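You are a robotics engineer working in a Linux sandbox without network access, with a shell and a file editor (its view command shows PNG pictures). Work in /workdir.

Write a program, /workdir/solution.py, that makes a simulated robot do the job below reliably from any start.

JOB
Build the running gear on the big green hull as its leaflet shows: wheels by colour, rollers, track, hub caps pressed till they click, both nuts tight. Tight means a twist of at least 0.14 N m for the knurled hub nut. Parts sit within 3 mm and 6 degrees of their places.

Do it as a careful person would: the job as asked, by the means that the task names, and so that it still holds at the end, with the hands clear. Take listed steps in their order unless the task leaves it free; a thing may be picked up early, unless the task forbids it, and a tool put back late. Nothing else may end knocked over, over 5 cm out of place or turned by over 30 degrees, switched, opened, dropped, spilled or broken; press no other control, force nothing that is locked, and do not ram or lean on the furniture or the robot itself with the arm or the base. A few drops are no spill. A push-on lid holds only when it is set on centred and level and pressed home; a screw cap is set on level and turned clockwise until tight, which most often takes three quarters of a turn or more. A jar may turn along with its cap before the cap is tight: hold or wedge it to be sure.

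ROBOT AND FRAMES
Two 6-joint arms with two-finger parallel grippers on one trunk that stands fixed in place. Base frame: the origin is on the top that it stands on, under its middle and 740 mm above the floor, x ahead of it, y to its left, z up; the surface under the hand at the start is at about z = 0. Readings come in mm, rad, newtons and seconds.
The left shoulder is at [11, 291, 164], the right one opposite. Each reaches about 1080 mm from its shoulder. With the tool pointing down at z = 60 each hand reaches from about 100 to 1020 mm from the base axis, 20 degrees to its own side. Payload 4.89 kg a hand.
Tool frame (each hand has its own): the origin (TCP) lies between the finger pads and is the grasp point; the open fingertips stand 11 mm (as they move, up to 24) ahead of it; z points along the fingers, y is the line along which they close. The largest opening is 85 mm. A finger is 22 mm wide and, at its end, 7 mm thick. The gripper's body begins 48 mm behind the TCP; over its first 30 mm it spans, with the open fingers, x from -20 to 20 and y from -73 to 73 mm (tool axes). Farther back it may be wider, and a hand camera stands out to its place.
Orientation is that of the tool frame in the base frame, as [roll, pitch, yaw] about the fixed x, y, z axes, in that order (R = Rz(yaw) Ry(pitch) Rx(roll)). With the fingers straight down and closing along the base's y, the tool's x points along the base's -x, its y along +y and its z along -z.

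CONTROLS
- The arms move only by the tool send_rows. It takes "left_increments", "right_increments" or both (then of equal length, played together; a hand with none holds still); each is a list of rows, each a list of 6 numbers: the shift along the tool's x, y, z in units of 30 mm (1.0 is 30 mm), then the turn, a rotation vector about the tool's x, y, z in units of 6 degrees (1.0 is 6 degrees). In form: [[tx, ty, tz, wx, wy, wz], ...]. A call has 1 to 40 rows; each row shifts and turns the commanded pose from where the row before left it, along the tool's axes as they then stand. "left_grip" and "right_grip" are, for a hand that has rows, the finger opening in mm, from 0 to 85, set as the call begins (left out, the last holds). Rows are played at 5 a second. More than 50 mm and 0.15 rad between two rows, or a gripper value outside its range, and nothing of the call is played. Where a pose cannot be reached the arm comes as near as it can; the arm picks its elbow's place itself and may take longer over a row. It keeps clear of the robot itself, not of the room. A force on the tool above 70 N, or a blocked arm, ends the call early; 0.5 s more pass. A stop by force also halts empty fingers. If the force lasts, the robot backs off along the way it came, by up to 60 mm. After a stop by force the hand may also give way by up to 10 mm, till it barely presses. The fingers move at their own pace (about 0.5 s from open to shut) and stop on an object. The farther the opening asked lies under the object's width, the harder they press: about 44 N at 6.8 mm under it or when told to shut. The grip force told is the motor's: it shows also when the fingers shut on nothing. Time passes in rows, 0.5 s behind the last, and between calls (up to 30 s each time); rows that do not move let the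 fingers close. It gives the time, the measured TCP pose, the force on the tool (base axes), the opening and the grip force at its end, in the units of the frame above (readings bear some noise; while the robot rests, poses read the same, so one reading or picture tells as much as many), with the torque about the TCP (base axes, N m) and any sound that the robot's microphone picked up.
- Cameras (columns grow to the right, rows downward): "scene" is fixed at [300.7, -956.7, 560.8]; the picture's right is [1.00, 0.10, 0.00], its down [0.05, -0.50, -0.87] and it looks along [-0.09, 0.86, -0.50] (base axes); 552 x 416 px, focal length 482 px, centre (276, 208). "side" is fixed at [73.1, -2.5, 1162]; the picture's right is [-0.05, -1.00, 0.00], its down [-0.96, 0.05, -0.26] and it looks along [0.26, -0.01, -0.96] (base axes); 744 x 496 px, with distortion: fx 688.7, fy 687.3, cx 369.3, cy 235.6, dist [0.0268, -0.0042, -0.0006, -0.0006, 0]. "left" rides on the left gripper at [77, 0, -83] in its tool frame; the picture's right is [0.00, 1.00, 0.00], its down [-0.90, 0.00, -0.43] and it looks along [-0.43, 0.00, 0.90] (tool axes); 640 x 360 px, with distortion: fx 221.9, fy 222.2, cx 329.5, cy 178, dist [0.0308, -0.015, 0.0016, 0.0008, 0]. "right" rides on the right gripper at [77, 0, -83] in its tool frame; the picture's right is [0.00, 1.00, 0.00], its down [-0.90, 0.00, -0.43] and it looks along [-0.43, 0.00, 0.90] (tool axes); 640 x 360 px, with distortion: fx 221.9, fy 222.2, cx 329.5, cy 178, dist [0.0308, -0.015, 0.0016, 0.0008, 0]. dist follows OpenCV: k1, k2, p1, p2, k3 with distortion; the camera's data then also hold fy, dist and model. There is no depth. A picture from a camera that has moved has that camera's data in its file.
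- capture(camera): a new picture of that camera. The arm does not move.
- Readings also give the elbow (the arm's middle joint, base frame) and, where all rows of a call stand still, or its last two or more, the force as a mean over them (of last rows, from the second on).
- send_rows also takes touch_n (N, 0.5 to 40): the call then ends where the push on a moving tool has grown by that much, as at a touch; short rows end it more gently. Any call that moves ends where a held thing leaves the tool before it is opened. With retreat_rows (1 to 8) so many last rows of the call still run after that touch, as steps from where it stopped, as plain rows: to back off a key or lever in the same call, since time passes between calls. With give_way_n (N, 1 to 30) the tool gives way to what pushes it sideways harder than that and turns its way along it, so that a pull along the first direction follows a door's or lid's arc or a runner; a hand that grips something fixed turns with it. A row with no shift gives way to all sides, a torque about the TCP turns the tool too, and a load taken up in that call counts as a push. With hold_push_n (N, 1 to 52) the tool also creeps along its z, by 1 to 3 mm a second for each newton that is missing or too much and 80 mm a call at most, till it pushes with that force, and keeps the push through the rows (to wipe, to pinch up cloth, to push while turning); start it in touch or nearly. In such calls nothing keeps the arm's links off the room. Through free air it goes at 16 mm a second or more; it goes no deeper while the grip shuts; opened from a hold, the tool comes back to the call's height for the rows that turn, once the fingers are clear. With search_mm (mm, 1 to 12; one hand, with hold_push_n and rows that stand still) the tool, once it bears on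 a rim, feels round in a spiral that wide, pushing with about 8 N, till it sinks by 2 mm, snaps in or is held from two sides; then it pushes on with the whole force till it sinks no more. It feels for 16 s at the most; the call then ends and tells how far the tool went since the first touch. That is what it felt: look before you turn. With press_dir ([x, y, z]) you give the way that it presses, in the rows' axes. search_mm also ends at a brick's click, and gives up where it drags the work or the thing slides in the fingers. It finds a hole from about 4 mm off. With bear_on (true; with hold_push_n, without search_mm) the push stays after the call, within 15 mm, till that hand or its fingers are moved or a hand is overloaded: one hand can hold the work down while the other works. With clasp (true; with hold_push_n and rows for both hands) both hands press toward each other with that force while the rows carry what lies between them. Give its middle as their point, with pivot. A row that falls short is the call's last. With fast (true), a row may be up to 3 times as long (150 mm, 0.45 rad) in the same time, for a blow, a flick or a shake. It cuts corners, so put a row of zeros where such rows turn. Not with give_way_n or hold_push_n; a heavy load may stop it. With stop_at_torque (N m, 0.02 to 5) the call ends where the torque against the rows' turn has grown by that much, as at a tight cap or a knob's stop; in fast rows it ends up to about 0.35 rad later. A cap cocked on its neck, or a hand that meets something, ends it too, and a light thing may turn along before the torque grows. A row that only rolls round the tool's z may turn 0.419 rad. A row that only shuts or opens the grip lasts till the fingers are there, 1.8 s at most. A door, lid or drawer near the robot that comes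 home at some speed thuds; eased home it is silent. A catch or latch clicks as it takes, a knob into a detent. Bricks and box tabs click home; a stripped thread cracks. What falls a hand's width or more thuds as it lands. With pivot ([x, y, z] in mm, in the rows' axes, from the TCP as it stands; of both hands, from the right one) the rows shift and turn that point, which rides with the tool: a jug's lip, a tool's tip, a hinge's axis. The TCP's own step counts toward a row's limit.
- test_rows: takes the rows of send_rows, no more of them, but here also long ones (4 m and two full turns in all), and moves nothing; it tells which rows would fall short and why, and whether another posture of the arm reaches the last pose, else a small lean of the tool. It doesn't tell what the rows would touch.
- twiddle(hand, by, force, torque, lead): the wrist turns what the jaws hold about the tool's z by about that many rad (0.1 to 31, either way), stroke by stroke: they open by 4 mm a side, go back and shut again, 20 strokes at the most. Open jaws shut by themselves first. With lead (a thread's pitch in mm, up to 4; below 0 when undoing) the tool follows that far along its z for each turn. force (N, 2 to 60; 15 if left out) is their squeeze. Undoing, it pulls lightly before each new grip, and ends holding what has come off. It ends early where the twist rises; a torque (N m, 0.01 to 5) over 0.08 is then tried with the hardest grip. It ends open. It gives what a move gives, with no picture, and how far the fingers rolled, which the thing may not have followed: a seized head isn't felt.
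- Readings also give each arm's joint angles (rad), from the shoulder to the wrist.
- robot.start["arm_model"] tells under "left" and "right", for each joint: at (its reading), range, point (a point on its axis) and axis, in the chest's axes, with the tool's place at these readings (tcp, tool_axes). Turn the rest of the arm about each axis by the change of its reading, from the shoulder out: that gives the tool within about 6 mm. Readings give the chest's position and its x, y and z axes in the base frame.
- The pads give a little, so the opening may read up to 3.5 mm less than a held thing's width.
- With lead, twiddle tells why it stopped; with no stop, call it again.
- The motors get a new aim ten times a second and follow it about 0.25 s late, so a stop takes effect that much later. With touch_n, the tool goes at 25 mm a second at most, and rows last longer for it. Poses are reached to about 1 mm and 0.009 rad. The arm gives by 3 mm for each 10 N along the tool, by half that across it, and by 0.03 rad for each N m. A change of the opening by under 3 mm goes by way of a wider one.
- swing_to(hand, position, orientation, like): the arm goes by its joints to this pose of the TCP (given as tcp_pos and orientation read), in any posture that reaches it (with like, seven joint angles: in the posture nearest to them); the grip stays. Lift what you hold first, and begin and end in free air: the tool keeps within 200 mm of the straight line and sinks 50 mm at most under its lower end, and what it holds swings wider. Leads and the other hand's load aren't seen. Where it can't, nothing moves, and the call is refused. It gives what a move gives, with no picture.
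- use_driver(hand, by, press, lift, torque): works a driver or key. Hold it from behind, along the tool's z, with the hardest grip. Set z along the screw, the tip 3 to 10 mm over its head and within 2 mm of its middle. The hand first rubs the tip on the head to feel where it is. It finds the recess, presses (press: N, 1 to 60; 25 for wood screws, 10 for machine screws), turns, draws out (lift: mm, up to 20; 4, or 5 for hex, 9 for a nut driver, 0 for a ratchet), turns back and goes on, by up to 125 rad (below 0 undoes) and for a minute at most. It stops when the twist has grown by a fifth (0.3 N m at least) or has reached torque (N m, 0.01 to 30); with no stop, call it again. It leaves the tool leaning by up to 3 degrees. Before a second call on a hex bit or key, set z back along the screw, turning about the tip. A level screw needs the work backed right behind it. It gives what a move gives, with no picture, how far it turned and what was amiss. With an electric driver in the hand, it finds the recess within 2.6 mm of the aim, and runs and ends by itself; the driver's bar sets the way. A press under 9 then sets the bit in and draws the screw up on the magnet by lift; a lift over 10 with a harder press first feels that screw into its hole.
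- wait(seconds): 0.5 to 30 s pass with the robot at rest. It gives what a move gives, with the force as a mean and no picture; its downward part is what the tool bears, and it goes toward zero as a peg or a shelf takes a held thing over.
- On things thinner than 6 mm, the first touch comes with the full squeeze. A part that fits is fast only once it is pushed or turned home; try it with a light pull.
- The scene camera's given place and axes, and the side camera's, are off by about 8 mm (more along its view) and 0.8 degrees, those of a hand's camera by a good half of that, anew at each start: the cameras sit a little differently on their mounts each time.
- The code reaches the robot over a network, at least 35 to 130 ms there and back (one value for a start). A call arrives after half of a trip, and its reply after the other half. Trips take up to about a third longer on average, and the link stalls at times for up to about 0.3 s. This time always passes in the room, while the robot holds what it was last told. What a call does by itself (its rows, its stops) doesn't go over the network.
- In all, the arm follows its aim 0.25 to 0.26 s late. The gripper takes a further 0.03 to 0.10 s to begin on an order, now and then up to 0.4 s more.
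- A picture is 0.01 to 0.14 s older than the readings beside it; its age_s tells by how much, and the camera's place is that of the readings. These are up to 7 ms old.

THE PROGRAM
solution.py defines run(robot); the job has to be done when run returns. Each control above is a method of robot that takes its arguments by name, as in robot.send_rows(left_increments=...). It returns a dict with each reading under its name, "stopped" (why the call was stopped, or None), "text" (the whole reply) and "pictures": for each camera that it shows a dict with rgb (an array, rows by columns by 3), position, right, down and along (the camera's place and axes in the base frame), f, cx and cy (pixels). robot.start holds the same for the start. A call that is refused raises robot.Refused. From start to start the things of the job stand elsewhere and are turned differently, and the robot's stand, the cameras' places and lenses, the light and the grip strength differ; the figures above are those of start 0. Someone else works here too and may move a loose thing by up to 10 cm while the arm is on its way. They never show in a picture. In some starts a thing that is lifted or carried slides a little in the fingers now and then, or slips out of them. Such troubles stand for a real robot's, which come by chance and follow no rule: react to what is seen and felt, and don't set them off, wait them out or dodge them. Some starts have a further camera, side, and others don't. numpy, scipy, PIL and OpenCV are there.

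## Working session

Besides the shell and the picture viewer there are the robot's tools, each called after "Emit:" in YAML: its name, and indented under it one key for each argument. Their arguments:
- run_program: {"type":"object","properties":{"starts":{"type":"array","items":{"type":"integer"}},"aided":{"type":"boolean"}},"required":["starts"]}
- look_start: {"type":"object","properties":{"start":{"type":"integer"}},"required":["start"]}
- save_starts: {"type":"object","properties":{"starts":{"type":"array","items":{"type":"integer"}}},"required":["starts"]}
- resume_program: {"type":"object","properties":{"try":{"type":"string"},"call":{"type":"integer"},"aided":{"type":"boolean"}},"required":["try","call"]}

Start 0 reads:
time: 0.0
left_tcp_pos: [553.9, 86.8, 380.4]
left_orientation: [-3.141, 0.0, -3.141]
left_ft_force: [0.7, -0.3, -0.8]
left_moment: [0.01, -0.03, 0.02]
left_finger_gap: 85.4
left_grasp_force: 0.0
left_joint angles: [0.367, 0.216, 0.0, 1.243, 1.459, 1.571, 0.367]
left_elbow: [141.4, 381.5, 579.9]
right_tcp_pos: [452.5, -331.9, 375.3]
right_orientation: [3.141, 0.0, 3.141]
right_ft_force: [0.1, 0.0, -0.8]
right_moment: [0.05, 0.02, -0.03]
right_finger_gap: 85.3
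right_grasp_force: 0.1
right_joint angles: [-0.119, -0.264, 0.0, 1.724, 1.461, 1.571, -0.119]
right_elbow: [-50.9, -402.3, 573.8]
chest position: [-0.1, 0.2, 164.1]
chest axes: [[1.0, 0.0, 0.0], [0.0, 1.0, 0.0], [0.0, 0.0, 1.0]]
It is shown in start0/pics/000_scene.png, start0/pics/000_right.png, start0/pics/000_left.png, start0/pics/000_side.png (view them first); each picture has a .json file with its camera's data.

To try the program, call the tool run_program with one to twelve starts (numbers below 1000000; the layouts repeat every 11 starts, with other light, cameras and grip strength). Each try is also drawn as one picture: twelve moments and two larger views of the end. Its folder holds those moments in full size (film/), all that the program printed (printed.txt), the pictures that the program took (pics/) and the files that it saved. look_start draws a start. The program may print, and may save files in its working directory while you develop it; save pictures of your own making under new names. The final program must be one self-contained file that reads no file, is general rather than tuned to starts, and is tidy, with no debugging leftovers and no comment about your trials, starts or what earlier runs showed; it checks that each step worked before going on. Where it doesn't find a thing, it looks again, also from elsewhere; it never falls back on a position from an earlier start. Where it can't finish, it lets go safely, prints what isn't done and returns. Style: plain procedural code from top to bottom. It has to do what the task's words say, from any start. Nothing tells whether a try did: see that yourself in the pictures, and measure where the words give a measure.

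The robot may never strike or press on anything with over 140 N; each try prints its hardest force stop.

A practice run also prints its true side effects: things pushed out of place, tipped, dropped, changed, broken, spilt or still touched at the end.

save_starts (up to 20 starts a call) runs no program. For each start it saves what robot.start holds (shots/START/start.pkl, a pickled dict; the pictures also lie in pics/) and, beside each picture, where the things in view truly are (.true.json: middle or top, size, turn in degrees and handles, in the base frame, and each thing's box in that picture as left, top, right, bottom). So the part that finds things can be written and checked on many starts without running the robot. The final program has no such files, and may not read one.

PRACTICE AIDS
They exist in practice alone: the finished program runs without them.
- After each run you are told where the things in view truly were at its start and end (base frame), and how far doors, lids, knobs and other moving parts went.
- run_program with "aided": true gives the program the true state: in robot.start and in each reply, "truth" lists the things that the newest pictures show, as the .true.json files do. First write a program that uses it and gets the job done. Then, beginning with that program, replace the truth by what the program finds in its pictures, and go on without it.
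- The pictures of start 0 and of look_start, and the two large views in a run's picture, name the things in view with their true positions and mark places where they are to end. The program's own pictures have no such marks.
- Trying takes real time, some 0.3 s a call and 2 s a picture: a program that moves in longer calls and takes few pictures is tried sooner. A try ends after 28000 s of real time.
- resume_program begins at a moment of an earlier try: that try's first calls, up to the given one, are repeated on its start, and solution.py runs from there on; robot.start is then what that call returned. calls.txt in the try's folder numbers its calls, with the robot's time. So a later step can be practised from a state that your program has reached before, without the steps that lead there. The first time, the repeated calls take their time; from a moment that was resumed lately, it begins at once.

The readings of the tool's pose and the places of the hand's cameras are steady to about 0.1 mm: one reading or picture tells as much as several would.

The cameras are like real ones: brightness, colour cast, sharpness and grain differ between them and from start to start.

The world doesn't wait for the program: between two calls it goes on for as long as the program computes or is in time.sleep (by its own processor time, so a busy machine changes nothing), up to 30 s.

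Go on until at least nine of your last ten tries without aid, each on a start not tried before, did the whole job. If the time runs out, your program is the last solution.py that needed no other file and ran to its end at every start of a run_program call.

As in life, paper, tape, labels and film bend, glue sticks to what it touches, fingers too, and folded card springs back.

```bash
cd /workdir; ls -laR . | head -60; nproc; free -g; python3 -V
```

```text
.:
total 16
drwxr-xr-x  4 agent agent 4096 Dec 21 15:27 .
drwxr-xr-x 22 root  root  4096 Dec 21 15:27 ..
drwxr-xr-x  2 agent agent 4096 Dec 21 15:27 pics
drwxr-xr-x  3 agent agent 4096 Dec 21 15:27 start0

./pics:
total 8
drwxr-xr-x 2 agent agent 4096 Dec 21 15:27 .
drwxr-xr-x 4 agent agent 4096 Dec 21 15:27 ..

./start0:
total 12
drwxr-xr-x 3 agent agent 4096 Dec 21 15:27 .
drwxr-xr-x 4 agent agent 4096 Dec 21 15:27 ..
drwxr-xr-x 2 agent agent 4096 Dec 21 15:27 pics

./start0/pics:
total 1436
drwxr-xr-x 2 agent agent   4096 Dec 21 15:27 .
drwxr-xr-x 3 agent agent   4096 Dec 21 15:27 ..
-rw-r--r-- 1 agent agent    270 Jan  1  1970 000_left.json
-rw-r--r-- 1 agent agent 308651 Jan  1  1970 000_left.png
-rw-r--r-- 1 agent agent    271 Jan  1  1970 000_right.json
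-rw-r--r-- 1 agent agent 306383 Jan  1  1970 000_right.png
-rw-r--r-- 1 agent agent    194 Jan  1  1970 000_scene.json
-rw-r--r-- 1 agent agent 331189 Jan  1  1970 000_scene.png
-rw-r--r-- 1 agent agent    272 Jan  1  1970 000_side.json
-rw-r--r-- 1 agent agent 494439 Jan  1  1970 000_side.png
2
               total        used        free      shared  buff/cache   available
Mem:               3           0           3           0           0           3
Swap:              0           0           0
Python 3.13.15
```

View /workdir/start0/pics/000_scene.png

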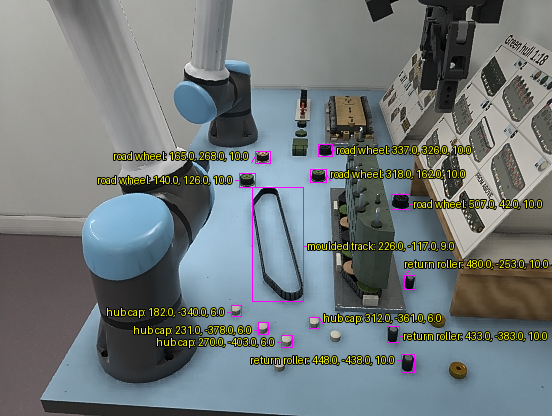

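View /workdir/start0/pics/000_side.png

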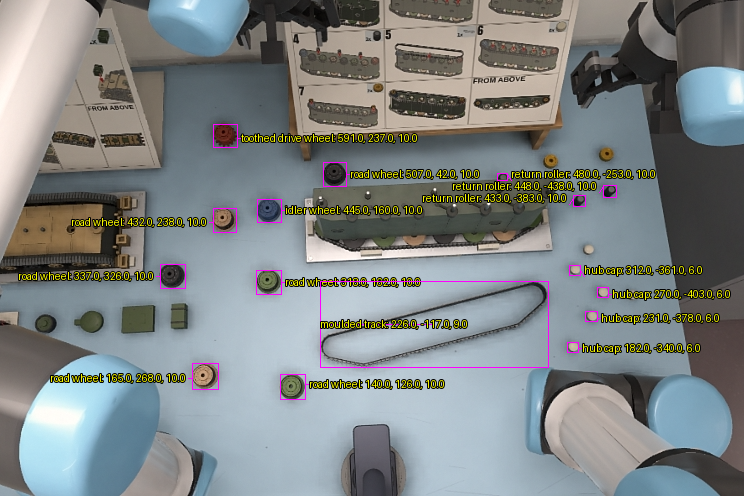

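View /workdir/start0/pics/000_left.png

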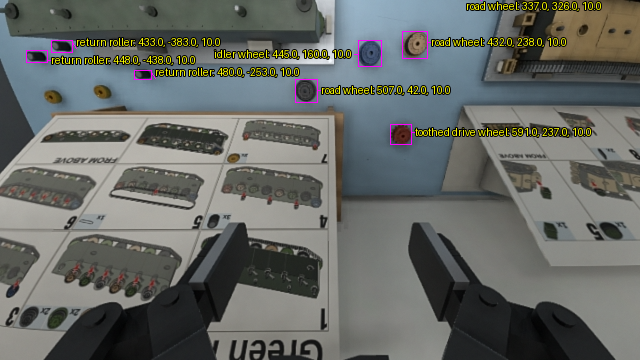

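View /workdir/start0/pics/000_right.png

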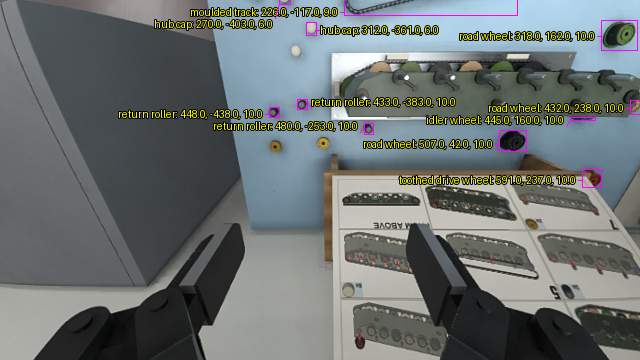

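Emit:
save_starts:
  starts: [0,1,2,3,4,5,6,7,8,9,10]

```text
shots/0: start.pkl, pics/000_scene.true.json, pics/000_right.true.json, pics/000_left.true.json, pics/000_side.true.json
shots/1: start.pkl, pics/000_scene.true.json, pics/000_right.true.json, pics/000_left.true.json, pics/000_side.true.json
shots/2: start.pkl, pics/000_scene.true.json, pics/000_right.true.json, pics/000_left.true.json, pics/000_side.true.json
shots/3: start.pkl, pics/000_scene.true.json, pics/000_right.true.json, pics/000_left.true.json, pics/000_side.true.json
shots/4: start.pkl, pics/000_scene.true.json, pics/000_right.true.json, pics/000_left.true.json, pics/000_side.true.json
shots/5: start.pkl, pics/000_scene.true.json, pics/000_right.true.json, pics/000_left.true.json, pics/000_side.true.json
shots/6: start.pkl, pics/000_scene.true.json, pics/000_right.true.json, pics/000_left.true.json, pics/000_side.true.json
shots/7: start.pkl, pics/000_scene.true.json, pics/000_right.true.json, pics/000_left.true.json, pics/000_side.true.json
shots/8: start.pkl, pics/000_scene.true.json, pics/000_right.true.json, pics/000_left.true.json, pics/000_side.true.json
shots/9: start.pkl, pics/000_scene.true.json, pics/000_right.true.json, pics/000_left.true.json, pics/000_side.true.json
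shots/10: start.pkl, pics/000_scene.true.json, pics/000_right.true.json, pics/000_left.true.json, pics/000_side.true.json
```

```bash
cd /workdir; cat start0/pics/*.json; ls -R shots | head -40
```

```text
{"position": [478.2, 86.9, 463.9], "right": [-0.0001, 1.0, -0.0011], "down": [0.9031, 0.0005, 0.4295], "along": [0.4295, -0.0009, -0.9031], "f": 221.9, "cx": 329.5, "cy": 178.0, "fy": 222.2, "dist": [0.0308, -0.015, 0.0016, 0.0008, 0], "model": "radial", "age_s": 0.107}{"position": [375.5, -330.8, 458.7], "right": [0.0001, 1.0, -0.0006], "down": [0.9029, 0.0002, 0.4299], "along": [0.4299, -0.0006, -0.9029], "f": 221.9, "cx": 329.5, "cy": 178.0, "fy": 222.2, "dist": [0.0308, -0.015, 0.0016, 0.0008, 0], "model": "radial", "age_s": 0.099}{"position": [300.7, -956.7, 560.8], "right": [0.9951, 0.0985, 0.0], "down": [0.0494, -0.4986, -0.8654], "along": [-0.0853, 0.8612, -0.501], "f": 481.9, "cx": 276.0, "cy": 208.0, "age_s": 0.106}{"position": [73.1, -2.5, 1162.0], "right": [-0.05, -0.9988, 0.0], "down": [-0.9635, 0.0482, -0.2632], "along": [0.2629, -0.0131, -0.9647], "f": 688.7, "cx": 369.3, "cy": 235.6, "fy": 687.3, "dist": [0.0268, -0.0042, -0.0006, -0.0006, 0], "model": "radial", "age_s": 0.11}shots:
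0
1
10
2
3
4
5
6
7
8
9

shots/0:
pics
start.pkl

shots/0/pics:
000_left.json
000_left.png
000_left.true.json
000_right.json
000_right.png
000_right.true.json
000_scene.json
000_scene.png
000_scene.true.json
000_side.json
000_side.png
000_side.true.json

shots/1:
pics
start.pkl

shots/1/pics:
000_left.json
000_left.png
000_left.true.json
000_right.json
```

```bash
cd /workdir; python3 -c "
import json,pickle
for c in ['side','scene']:
  d=json.load(open('shots/0/pics/000_%s.true.json'%c))
  print(type(d))
  for t in (d if isinstance(d,list) else d.items()): print(t)
s=pickle.load(open('shots/0/start.pkl','rb'))
for k,v in s.items():
  if k!='pictures': print(k,v)
for k,v in s['pictures'].items(): print(k,{a:(b if a!='rgb' else b.shape) for a,b in v.items()})
"
```

```text
<class 'dict'>
('time_s', 0.0)
('things', [{'name': 'road wheel', 'centre': [337.0, 326.0, 10.0], 'size': [41.0, 41.0, 20.0], 'yaw': -165.0, 'tilt': 0, 'foot_top_z': [0.0, 20.0], 'box': [160, 264, 185, 288]}, {'name': 'road wheel', 'centre': [140.0, 126.0, 10.0], 'size': [41.0, 41.0, 20.0], 'yaw': -51.0, 'tilt': 0, 'foot_top_z': [0.0, 20.0], 'box': [280, 374, 305, 399]}, {'name': 'road wheel', 'centre': [432.0, 238.0, 10.0], 'size': [41.0, 41.0, 20.0], 'yaw': 128.0, 'tilt': 0, 'foot_top_z': [0.0, 20.0], 'box': [213, 208, 236, 232]}, {'name': 'road wheel', 'centre': [507.0, 42.0, 10.0], 'size': [41.0, 41.0, 20.0], 'yaw': 69.0, 'tilt': 0, 'foot_top_z': [0.0, 20.0], 'box': [323, 162, 346, 186]}, {'name': 'road wheel', 'centre': [318.0, 162.0, 10.0], 'size': [41.0, 41.0, 20.0], 'yaw': -13.0, 'tilt': 0, 'foot_top_z': [0.0, 20.0], 'box': [256, 270, 281, 294]}, {'name': 'road wheel', 'centre': [165.0, 268.0, 10.0], 'size': [41.0, 41.0, 20.0], 'yaw': 171.0, 'tilt': 0, 'foot_top_z': [0.0, 20.0], 'box': [192, 363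, 218, 389]}, {'name': 'idler wheel', 'centre': [445.0, 160.0, 10.0], 'size': [41.0, 41.0, 20.0], 'yaw': 135.0, 'tilt': 0, 'foot_top_z': [0.0, 20.0], 'box': [257, 199, 281, 222]}, {'name': 'toothed drive wheel', 'centre': [591.0, 237.0, 10.0], 'size': [41.0, 41.0, 20.0], 'yaw': -69.0, 'tilt': 0, 'foot_top_z': [0.0, 20.0], 'box': [213, 124, 237, 147]}, {'name': 'return roller', 'centre': [480.0, -253.0, 10.0], 'size': [16.0, 16.0, 20.0], 'yaw': -127.0, 'tilt': 0, 'foot_top_z': [0.0, 21.0], 'box': [497, 173, 507, 180]}, {'name': 'return roller', 'centre': [448.0, -438.0, 10.0], 'size': [16.0, 16.0, 20.0], 'yaw': 99.0, 'tilt': 0, 'foot_top_z': [0.0, 21.0], 'box': [603, 185, 616, 197]}, {'name': 'return roller', 'centre': [433.0, -383.0, 10.0], 'size': [16.0, 16.0, 20.0], 'yaw': 131.0, 'tilt': 0, 'foot_top_z': [0.0, 21.0], 'box': [573, 195, 585, 206]}, {'name': 'moulded track', 'centre': [226.0, -117.0, 9.0], 'size': [391.0, 66.0, 17.0], 'yaw': -78.0, 'tilt': 0, 'foot_top_z': [0.0, 17.0], 'box': [320, 281, 548, 367]}, {'name': 'hub cap', 'centre': [182.0, -340.0, 6.0], 'size': [16.0, 16.0, 12.0], 'yaw': -177.0, 'tilt': 0, 'foot_top_z': [0.0, 12.0], 'box': [567, 342, 578, 352]}, {'name': 'hub cap', 'centre': [231.0, -378.0, 6.0], 'size': [16.0, 16.0, 12.0], 'yaw': -57.0, 'tilt': 0, 'foot_top_z': [0.0, 12.0], 'box': [585, 311, 597, 321]}, {'name': 'hub cap', 'centre': [270.0, -403.0, 6.0], 'size': [16.0, 16.0, 12.0], 'yaw': -145.0, 'tilt': 0, 'foot_top_z': [0.0, 12.0], 'box': [597, 287, 608, 297]}, {'name': 'hub cap', 'centre': [312.0, -361.0, 6.0], 'size': [16.0, 16.0, 12.0], 'yaw': -91.0, 'tilt': 0, 'foot_top_z': [0.0, 12.0], 'box': [569, 265, 580, 275]}])
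<class 'dict'>
('time_s', 0.0)
('things', [{'name': 'road wheel', 'centre': [337.0, 326.0, 10.0], 'size': [41.0, 41.0, 20.0], 'yaw': -165.0, 'tilt': 0, 'foot_top_z': [0.0, 20.0], 'box': [318, 144, 332, 156]}, {'name': 'road wheel', 'centre': [140.0, 126.0, 10.0], 'size': [41.0, 41.0, 20.0], 'yaw': -51.0, 'tilt': 0, 'foot_top_z': [0.0, 20.0], 'box': [239, 173, 255, 187]}, {'name': 'road wheel', 'centre': [432.0, 238.0, 10.0], 'size': [41.0, 41.0, 20.0], 'yaw': 128.0, 'tilt': 0, 'foot_top_z': [0.0, 20.0]}, {'name': 'road wheel', 'centre': [507.0, 42.0, 10.0], 'size': [41.0, 41.0, 20.0], 'yaw': 69.0, 'tilt': 0, 'foot_top_z': [0.0, 20.0], 'box': [391, 194, 409, 209]}, {'name': 'road wheel', 'centre': [318.0, 162.0, 10.0], 'size': [41.0, 41.0, 20.0], 'yaw': -13.0, 'tilt': 0, 'foot_top_z': [0.0, 20.0], 'box': [310, 169, 326, 182]}, {'name': 'road wheel', 'centre': [165.0, 268.0, 10.0], 'size': [41.0, 41.0, 20.0], 'yaw': 171.0, 'tilt': 0, 'foot_top_z': [0.0, 20.0], 'box': [255, 151, 270, 163]}, {'name': 'idler wheel', 'centre': [445.0, 160.0, 10.0], 'size': [41.0, 41.0, 20.0], 'yaw': 135.0, 'tilt': 0, 'foot_top_z': [0.0, 20.0]}, {'name': 'toothed drive wheel', 'centre': [591.0, 237.0, 10.0], 'size': [41.0, 41.0, 20.0], 'yaw': -69.0, 'tilt': 0, 'foot_top_z': [0.0, 20.0]}, {'name': 'return roller', 'centre': [480.0, -253.0, 10.0], 'size': [16.0, 16.0, 20.0], 'yaw': -127.0, 'tilt': 0, 'foot_top_z': [0.0, 21.0], 'box': [404, 275, 415, 289]}, {'name': 'return roller', 'centre': [448.0, -438.0, 10.0], 'size': [16.0, 16.0, 20.0], 'yaw': 99.0, 'tilt': 0, 'foot_top_z': [0.0, 21.0], 'box': [401, 354, 414, 372]}, {'name': 'return roller', 'centre': [433.0, -383.0, 10.0], 'size': [16.0, 16.0, 20.0], 'yaw': 131.0, 'tilt': 0, 'foot_top_z': [0.0, 21.0], 'box': [387, 326, 399, 342]}, {'name':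 'moulded track', 'centre': [226.0, -117.0, 9.0], 'size': [391.0, 66.0, 17.0], 'yaw': -78.0, 'tilt': 0, 'foot_top_z': [0.0, 17.0], 'box': [252, 187, 303, 301]}, {'name': 'hub cap', 'centre': [182.0, -340.0, 6.0], 'size': [16.0, 16.0, 12.0], 'yaw': -177.0, 'tilt': 0, 'foot_top_z': [0.0, 12.0], 'box': [231, 305, 241, 316]}, {'name': 'hub cap', 'centre': [231.0, -378.0, 6.0], 'size': [16.0, 16.0, 12.0], 'yaw': -57.0, 'tilt': 0, 'foot_top_z': [0.0, 12.0], 'box': [258, 322, 268, 334]}, {'name': 'hub cap', 'centre': [270.0, -403.0, 6.0], 'size': [16.0, 16.0, 12.0], 'yaw': -145.0, 'tilt': 0, 'foot_top_z': [0.0, 12.0], 'box': [281, 335, 292, 347]}, {'name': 'hub cap', 'centre': [312.0, -361.0, 6.0], 'size': [16.0, 16.0, 12.0], 'yaw': -91.0, 'tilt': 0, 'foot_top_z': [0.0, 12.0], 'box': [309, 317, 319, 328]}])
stopped None
text time: 0.0
left_tcp_pos: [553.9, 86.8, 380.4]
left_orientation: [-3.141, 0.0, -3.141]
left_ft_force: [0.7, -0.3, -0.8]
left_moment: [0.01, -0.03, 0.02]
left_finger_gap: 85.4
left_grasp_force: 0.0
left_joint angles: [0.367, 0.216, 0.0, 1.243, 1.459, 1.571, 0.367]
left_elbow: [141.4, 381.5, 579.9]
right_tcp_pos: [452.5, -331.9, 375.3]
right_orientation: [3.141, 0.0, 3.141]
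right_ft_force: [0.1, 0.0, -0.8]
right_moment: [0.05, 0.02, -0.03]
right_finger_gap: 85.3
right_grasp_force: 0.1
right_joint angles: [-0.119, -0.264, 0.0, 1.724, 1.461, 1.571, -0.119]
right_elbow: [-50.9, -402.3, 573.8]
chest position: [-0.1, 0.2, 164.1]
chest axes: [[1.0, 0.0, 0.0], [0.0, 1.0, 0.0], [0.0, 0.0, 1.0]]
time 0.0
left_tcp_pos [553.9, 86.8, 380.4]
left_orientation [-3.141, 0.0, -3.141]
left_ft_force [0.7, -0.3, -0.8]
left_moment [0.01, -0.03, 0.02]
left_finger_gap 85.4
left_grasp_force 0.0
left_joint angles [0.367, 0.216, 0.0, 1.243, 1.459, 1.571, 0.367]
left_elbow [141.4, 381.5, 579.9]
right_tcp_pos [452.5, -331.9, 375.3]
right_orientation [3.141, 0.0, 3.141]
right_ft_force [0.1, 0.0, -0.8]
right_moment [0.05, 0.02, -0.03]
right_finger_gap 85.3
right_grasp_force 0.1
right_joint angles [-0.119, -0.264, 0.0, 1.724, 1.461, 1.571, -0.119]
right_elbow [-50.9, -402.3, 573.8]
chest position [-0.1, 0.2, 164.1]
chest axes [[1.0, 0.0, 0.0], [0.0, 1.0, 0.0], [0.0, 0.0, 1.0]]
arm_model {'left': {'at': [0.36669, 0.2166, 0.0, 1.2432, 1.45962, 1.5708, 0.36669], 'range': [[-2.96706, 2.96706], [-1.65806, 1.95477], [0.0, 0.0], [0.03491, 2.86234], [-1.15192, 4.76475], [-2.96706, 2.96706], [-3.05433, 3.05433]], 'point': [[60.0, 420.0, 0.0], [10.5, 291.2, 0.0], [10.5, 291.2, 0.0], [142.7, 380.7, 415.1], [506.4, 241.0, 458.6], [460.9, 122.5, 458.6], [554.2, 86.6, 358.6]], 'axis': [[0.0, 0.0, -1.0], [0.3586, 0.9335, 0.0], [0.0, 0.0, 0.0], [0.3586, 0.9335, 0.0], [-0.3586, -0.9335, 0.0], [0.9335, -0.3586, 0.0], [0.0, 0.0001, 1.0]], 'slides': [False, False, False, False, False, False, False], 'tcp': [554.2, 86.6, 216.5], 'tool_axes': [[-1.0, 0.0, 0.0], [0.0, 1.0, -0.0001], [0.0, -0.0001, -1.0]]}, 'right': {'at': [-0.11868, -0.26302, 0.0, 1.72369, 1.46119, 1.57045, -0.11833], 'range':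 [[-2.96706, 2.96706], [-1.65806, 1.95477], [0.0, 0.0], [0.03491, 2.86234], [-1.15192, 4.76475], [-2.96706, 2.96706], [-3.05433, 3.05433]], 'point': [[60.0, -420.0, 0.0], [76.3, -283.0, 0.0], [76.3, -283.0, 0.0], [-48.9, -400.0, 410.4], [338.0, -446.1, 453.5], [353.0, -320.0, 453.5], [452.4, -331.8, 353.6]], 'axis': [[0.0, 0.0, 1.0], [0.1184, 0.993, 0.0], [0.0, 0.0, 0.0], [0.1184, 0.993, 0.0], [-0.1184, -0.993, 0.0], [-0.993, 0.1184, -0.0005], [0.0005, 0.0003, -1.0]], 'slides': [False, False, False, False, False, False, False], 'tcp': [452.5, -331.7, 211.5], 'tool_axes': [[-1.0, 0.0003, -0.0005], [0.0003, 1.0, 0.0003], [0.0005, 0.0003, -1.0]]}}
scene {'position': array([ 300.7, -956.7,  560.8]), 'right': array([0.9951, 0.0985, 0.    ]), 'down': array([ 0.0494, -0.4986, -0.8654]), 'along': array([-0.0853,  0.8612, -0.501 ]), 'f': 481.9, 'cx': 276.0, 'cy': 208.0, 'age_s': 0.106, 'rgb': (416, 552, 3)}
right {'position': array([ 375.5, -330.8,  458.7]), 'right': array([ 1.e-04,  1.e+00, -6.e-04]), 'down': array([9.029e-01, 2.000e-04, 4.299e-01]), 'along': array([ 4.299e-01, -6.000e-04, -9.029e-01]), 'f': 221.9, 'cx': 329.5, 'cy': 178.0, 'fy': 222.2, 'dist': array([ 0.0308, -0.015 ,  0.0016,  0.0008,  0.    ]), 'model': 'radial', 'age_s': 0.099, 'rgb': (360, 640, 3)}
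left {'position': array([478.2,  86.9, 463.9]), 'right': array([-1.0e-04,  1.0e+00, -1.1e-03]), 'down': array([9.031e-01, 5.000e-04, 4.295e-01]), 'along': array([ 4.295e-01, -9.000e-04, -9.031e-01]), 'f': 221.9, 'cx': 329.5, 'cy': 178.0, 'fy': 222.2, 'dist': array([ 0.0308, -0.015 ,  0.0016,  0.0008,  0.    ]), 'model': 'radial', 'age_s': 0.107, 'rgb': (360, 640, 3)}
side {'position': array([  73.1,   -2.5, 1162. ]), 'right': array([-0.05  , -0.9988,  0.    ]), 'down': array([-0.9635,  0.0482, -0.2632]), 'along': array([ 0.2629, -0.0131, -0.9647]), 'f': 688.7, 'cx': 369.3, 'cy': 235.6, 'fy': 687.3, 'dist': array([ 0.0268, -0.0042, -0.0006, -0.0006,  0.    ]), 'model': 'radial', 'age_s': 0.11, 'rgb': (496, 744, 3)}
```

```bash
cd /workdir; mkdir -p v; python3 -c "
import pickle,cv2,numpy as np
ims=[];sc=[]
for i in range(11):
  s=pickle.load(open('shots/%d/start.pkl'%i,'rb'))
  print(i,list(s['pictures']),s['left_tcp_pos'],s['right_tcp_pos'],s['chest position'],s['pictures']['scene']['position'],s['pictures']['side']['position'] if 'side' in s['pictures'] else None, s['pictures']['left']['f'],s['pictures']['left']['rgb'].shape,s['pictures']['scene']['rgb'].shape)
  ims.append(cv2.resize(s['pictures']['side']['rgb'][:,:,::-1],(744,496)))
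  sc.append(cv2.resize(s['pictures']['scene']['rgb'][:,:,::-1],(552,416)))
ims.append(ims[0]*0);sc.append(sc[0]*0)
for k in range(3):
  cv2.imwrite('v/side%d.png'%k,np.vstack([np.hstack(ims[4*k:4*k+2]),np.hstack(ims[4*k+2:4*k+4])]))
cv2.imwrite('v/scene.png',np.vstack([np.hstack(sc[3*k:3*k+3]) for k in range(4)]))
"
```

```text
0 ['scene', 'right', 'left', 'side'] [553.9, 86.8, 380.4] [452.5, -331.9, 375.3] [-0.1, 0.2, 164.1] [ 300.7 -956.7  560.8] [  73.1   -2.5 1162. ] 221.9 (360, 640, 3) (416, 552, 3)
1 ['scene', 'right', 'left', 'side'] [468.6, -75.4, 384.8] [208.0, -911.9, 410.9] [0.0, -0.2, 163.9] [ -231.7 -1615.1   639.9] [ 416.6 -432.9 1141.9] 221.9 (360, 640, 3) (416, 552, 3)
2 ['scene', 'right', 'left', 'side'] [467.6, 81.8, 355.6] [560.5, -407.4, 420.6] [0.1, -0.1, 164.0] [  63.4 -865.1  577.5] [ 118.8 -160.4 1141.3] 221.9 (360, 640, 3) (416, 552, 3)
3 ['scene', 'right', 'left', 'side'] [388.2, -10.8, 365.7] [350.6, -893.0, 365.3] [-0.0, 0.1, 163.9] [-94.6 -14.7 834.2] [  524.9 -1178.3   810.9] 221.9 (360, 640, 3) (416, 552, 3)
4 ['scene', 'right', 'left', 'side'] [474.5, -14.0, 412.1] [206.5, -925.2, 377.4] [0.2, 0.0, 163.9] [  625.3 -1196.8   828.5] [ -186.6 -1177.9   635.8] 221.9 (360, 640, 3) (416, 552, 3)
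5 ['scene', 'right', 'left', 'side'] [388.4, -9.3, 381.2] [527.6, -425.4, 338.8] [0.0, 0.0, 164.0] [ 547.6 -937.5  507.9] [-34.9 281.5 966.8] 221.9 (360, 640, 3) (416, 552, 3)
6 ['scene', 'right', 'left', 'side'] [554.3, 86.4, 388.5] [562.4, -414.2, 319.9] [0.0, -0.1, 164.3] [ 518.  -900.7  593. ] [  71.1   10.6 1141.4] 221.9 (360, 640, 3) (416, 552, 3)
7 ['scene', 'right', 'left', 'side'] [468.8, 74.8, 398.2] [411.4, -381.5, 413.8] [0.1, -0.2, 164.1] [  312.8 -1032.3   521.7] [ -31.7 -260.9 1144.8] 221.9 (360, 640, 3) (416, 552, 3)
8 ['scene', 'right', 'left', 'side'] [466.8, -86.1, 353.9] [351.4, -501.8, 340.6] [-0.1, 0.1, 163.9] [    9.7 -1356.    557.3] [ -67.6 -555.6 1511.2] 221.9 (360, 640, 3) (416, 552, 3)
9 ['scene', 'right', 'left', 'side'] [554.0, -88.6, 320.7] [204.2, -793.3, 416.5] [0.0, -0.2, 164.0] [  -46.9 -1339.1   358.5] [ 513.4 -589.2 1124.4] 221.9 (360, 640, 3) (416, 552, 3)
10 ['scene', 'right', 'left', 'side'] [549.9, 111.5, 338.3] [494.3, -328.1, 390.8] [-0.1, 0.0, 163.9] [ 320.2 -993.6  488.7] [  37.4 -163.8 1134.5] 221.9 (360, 640, 3) (416, 552, 3)
```

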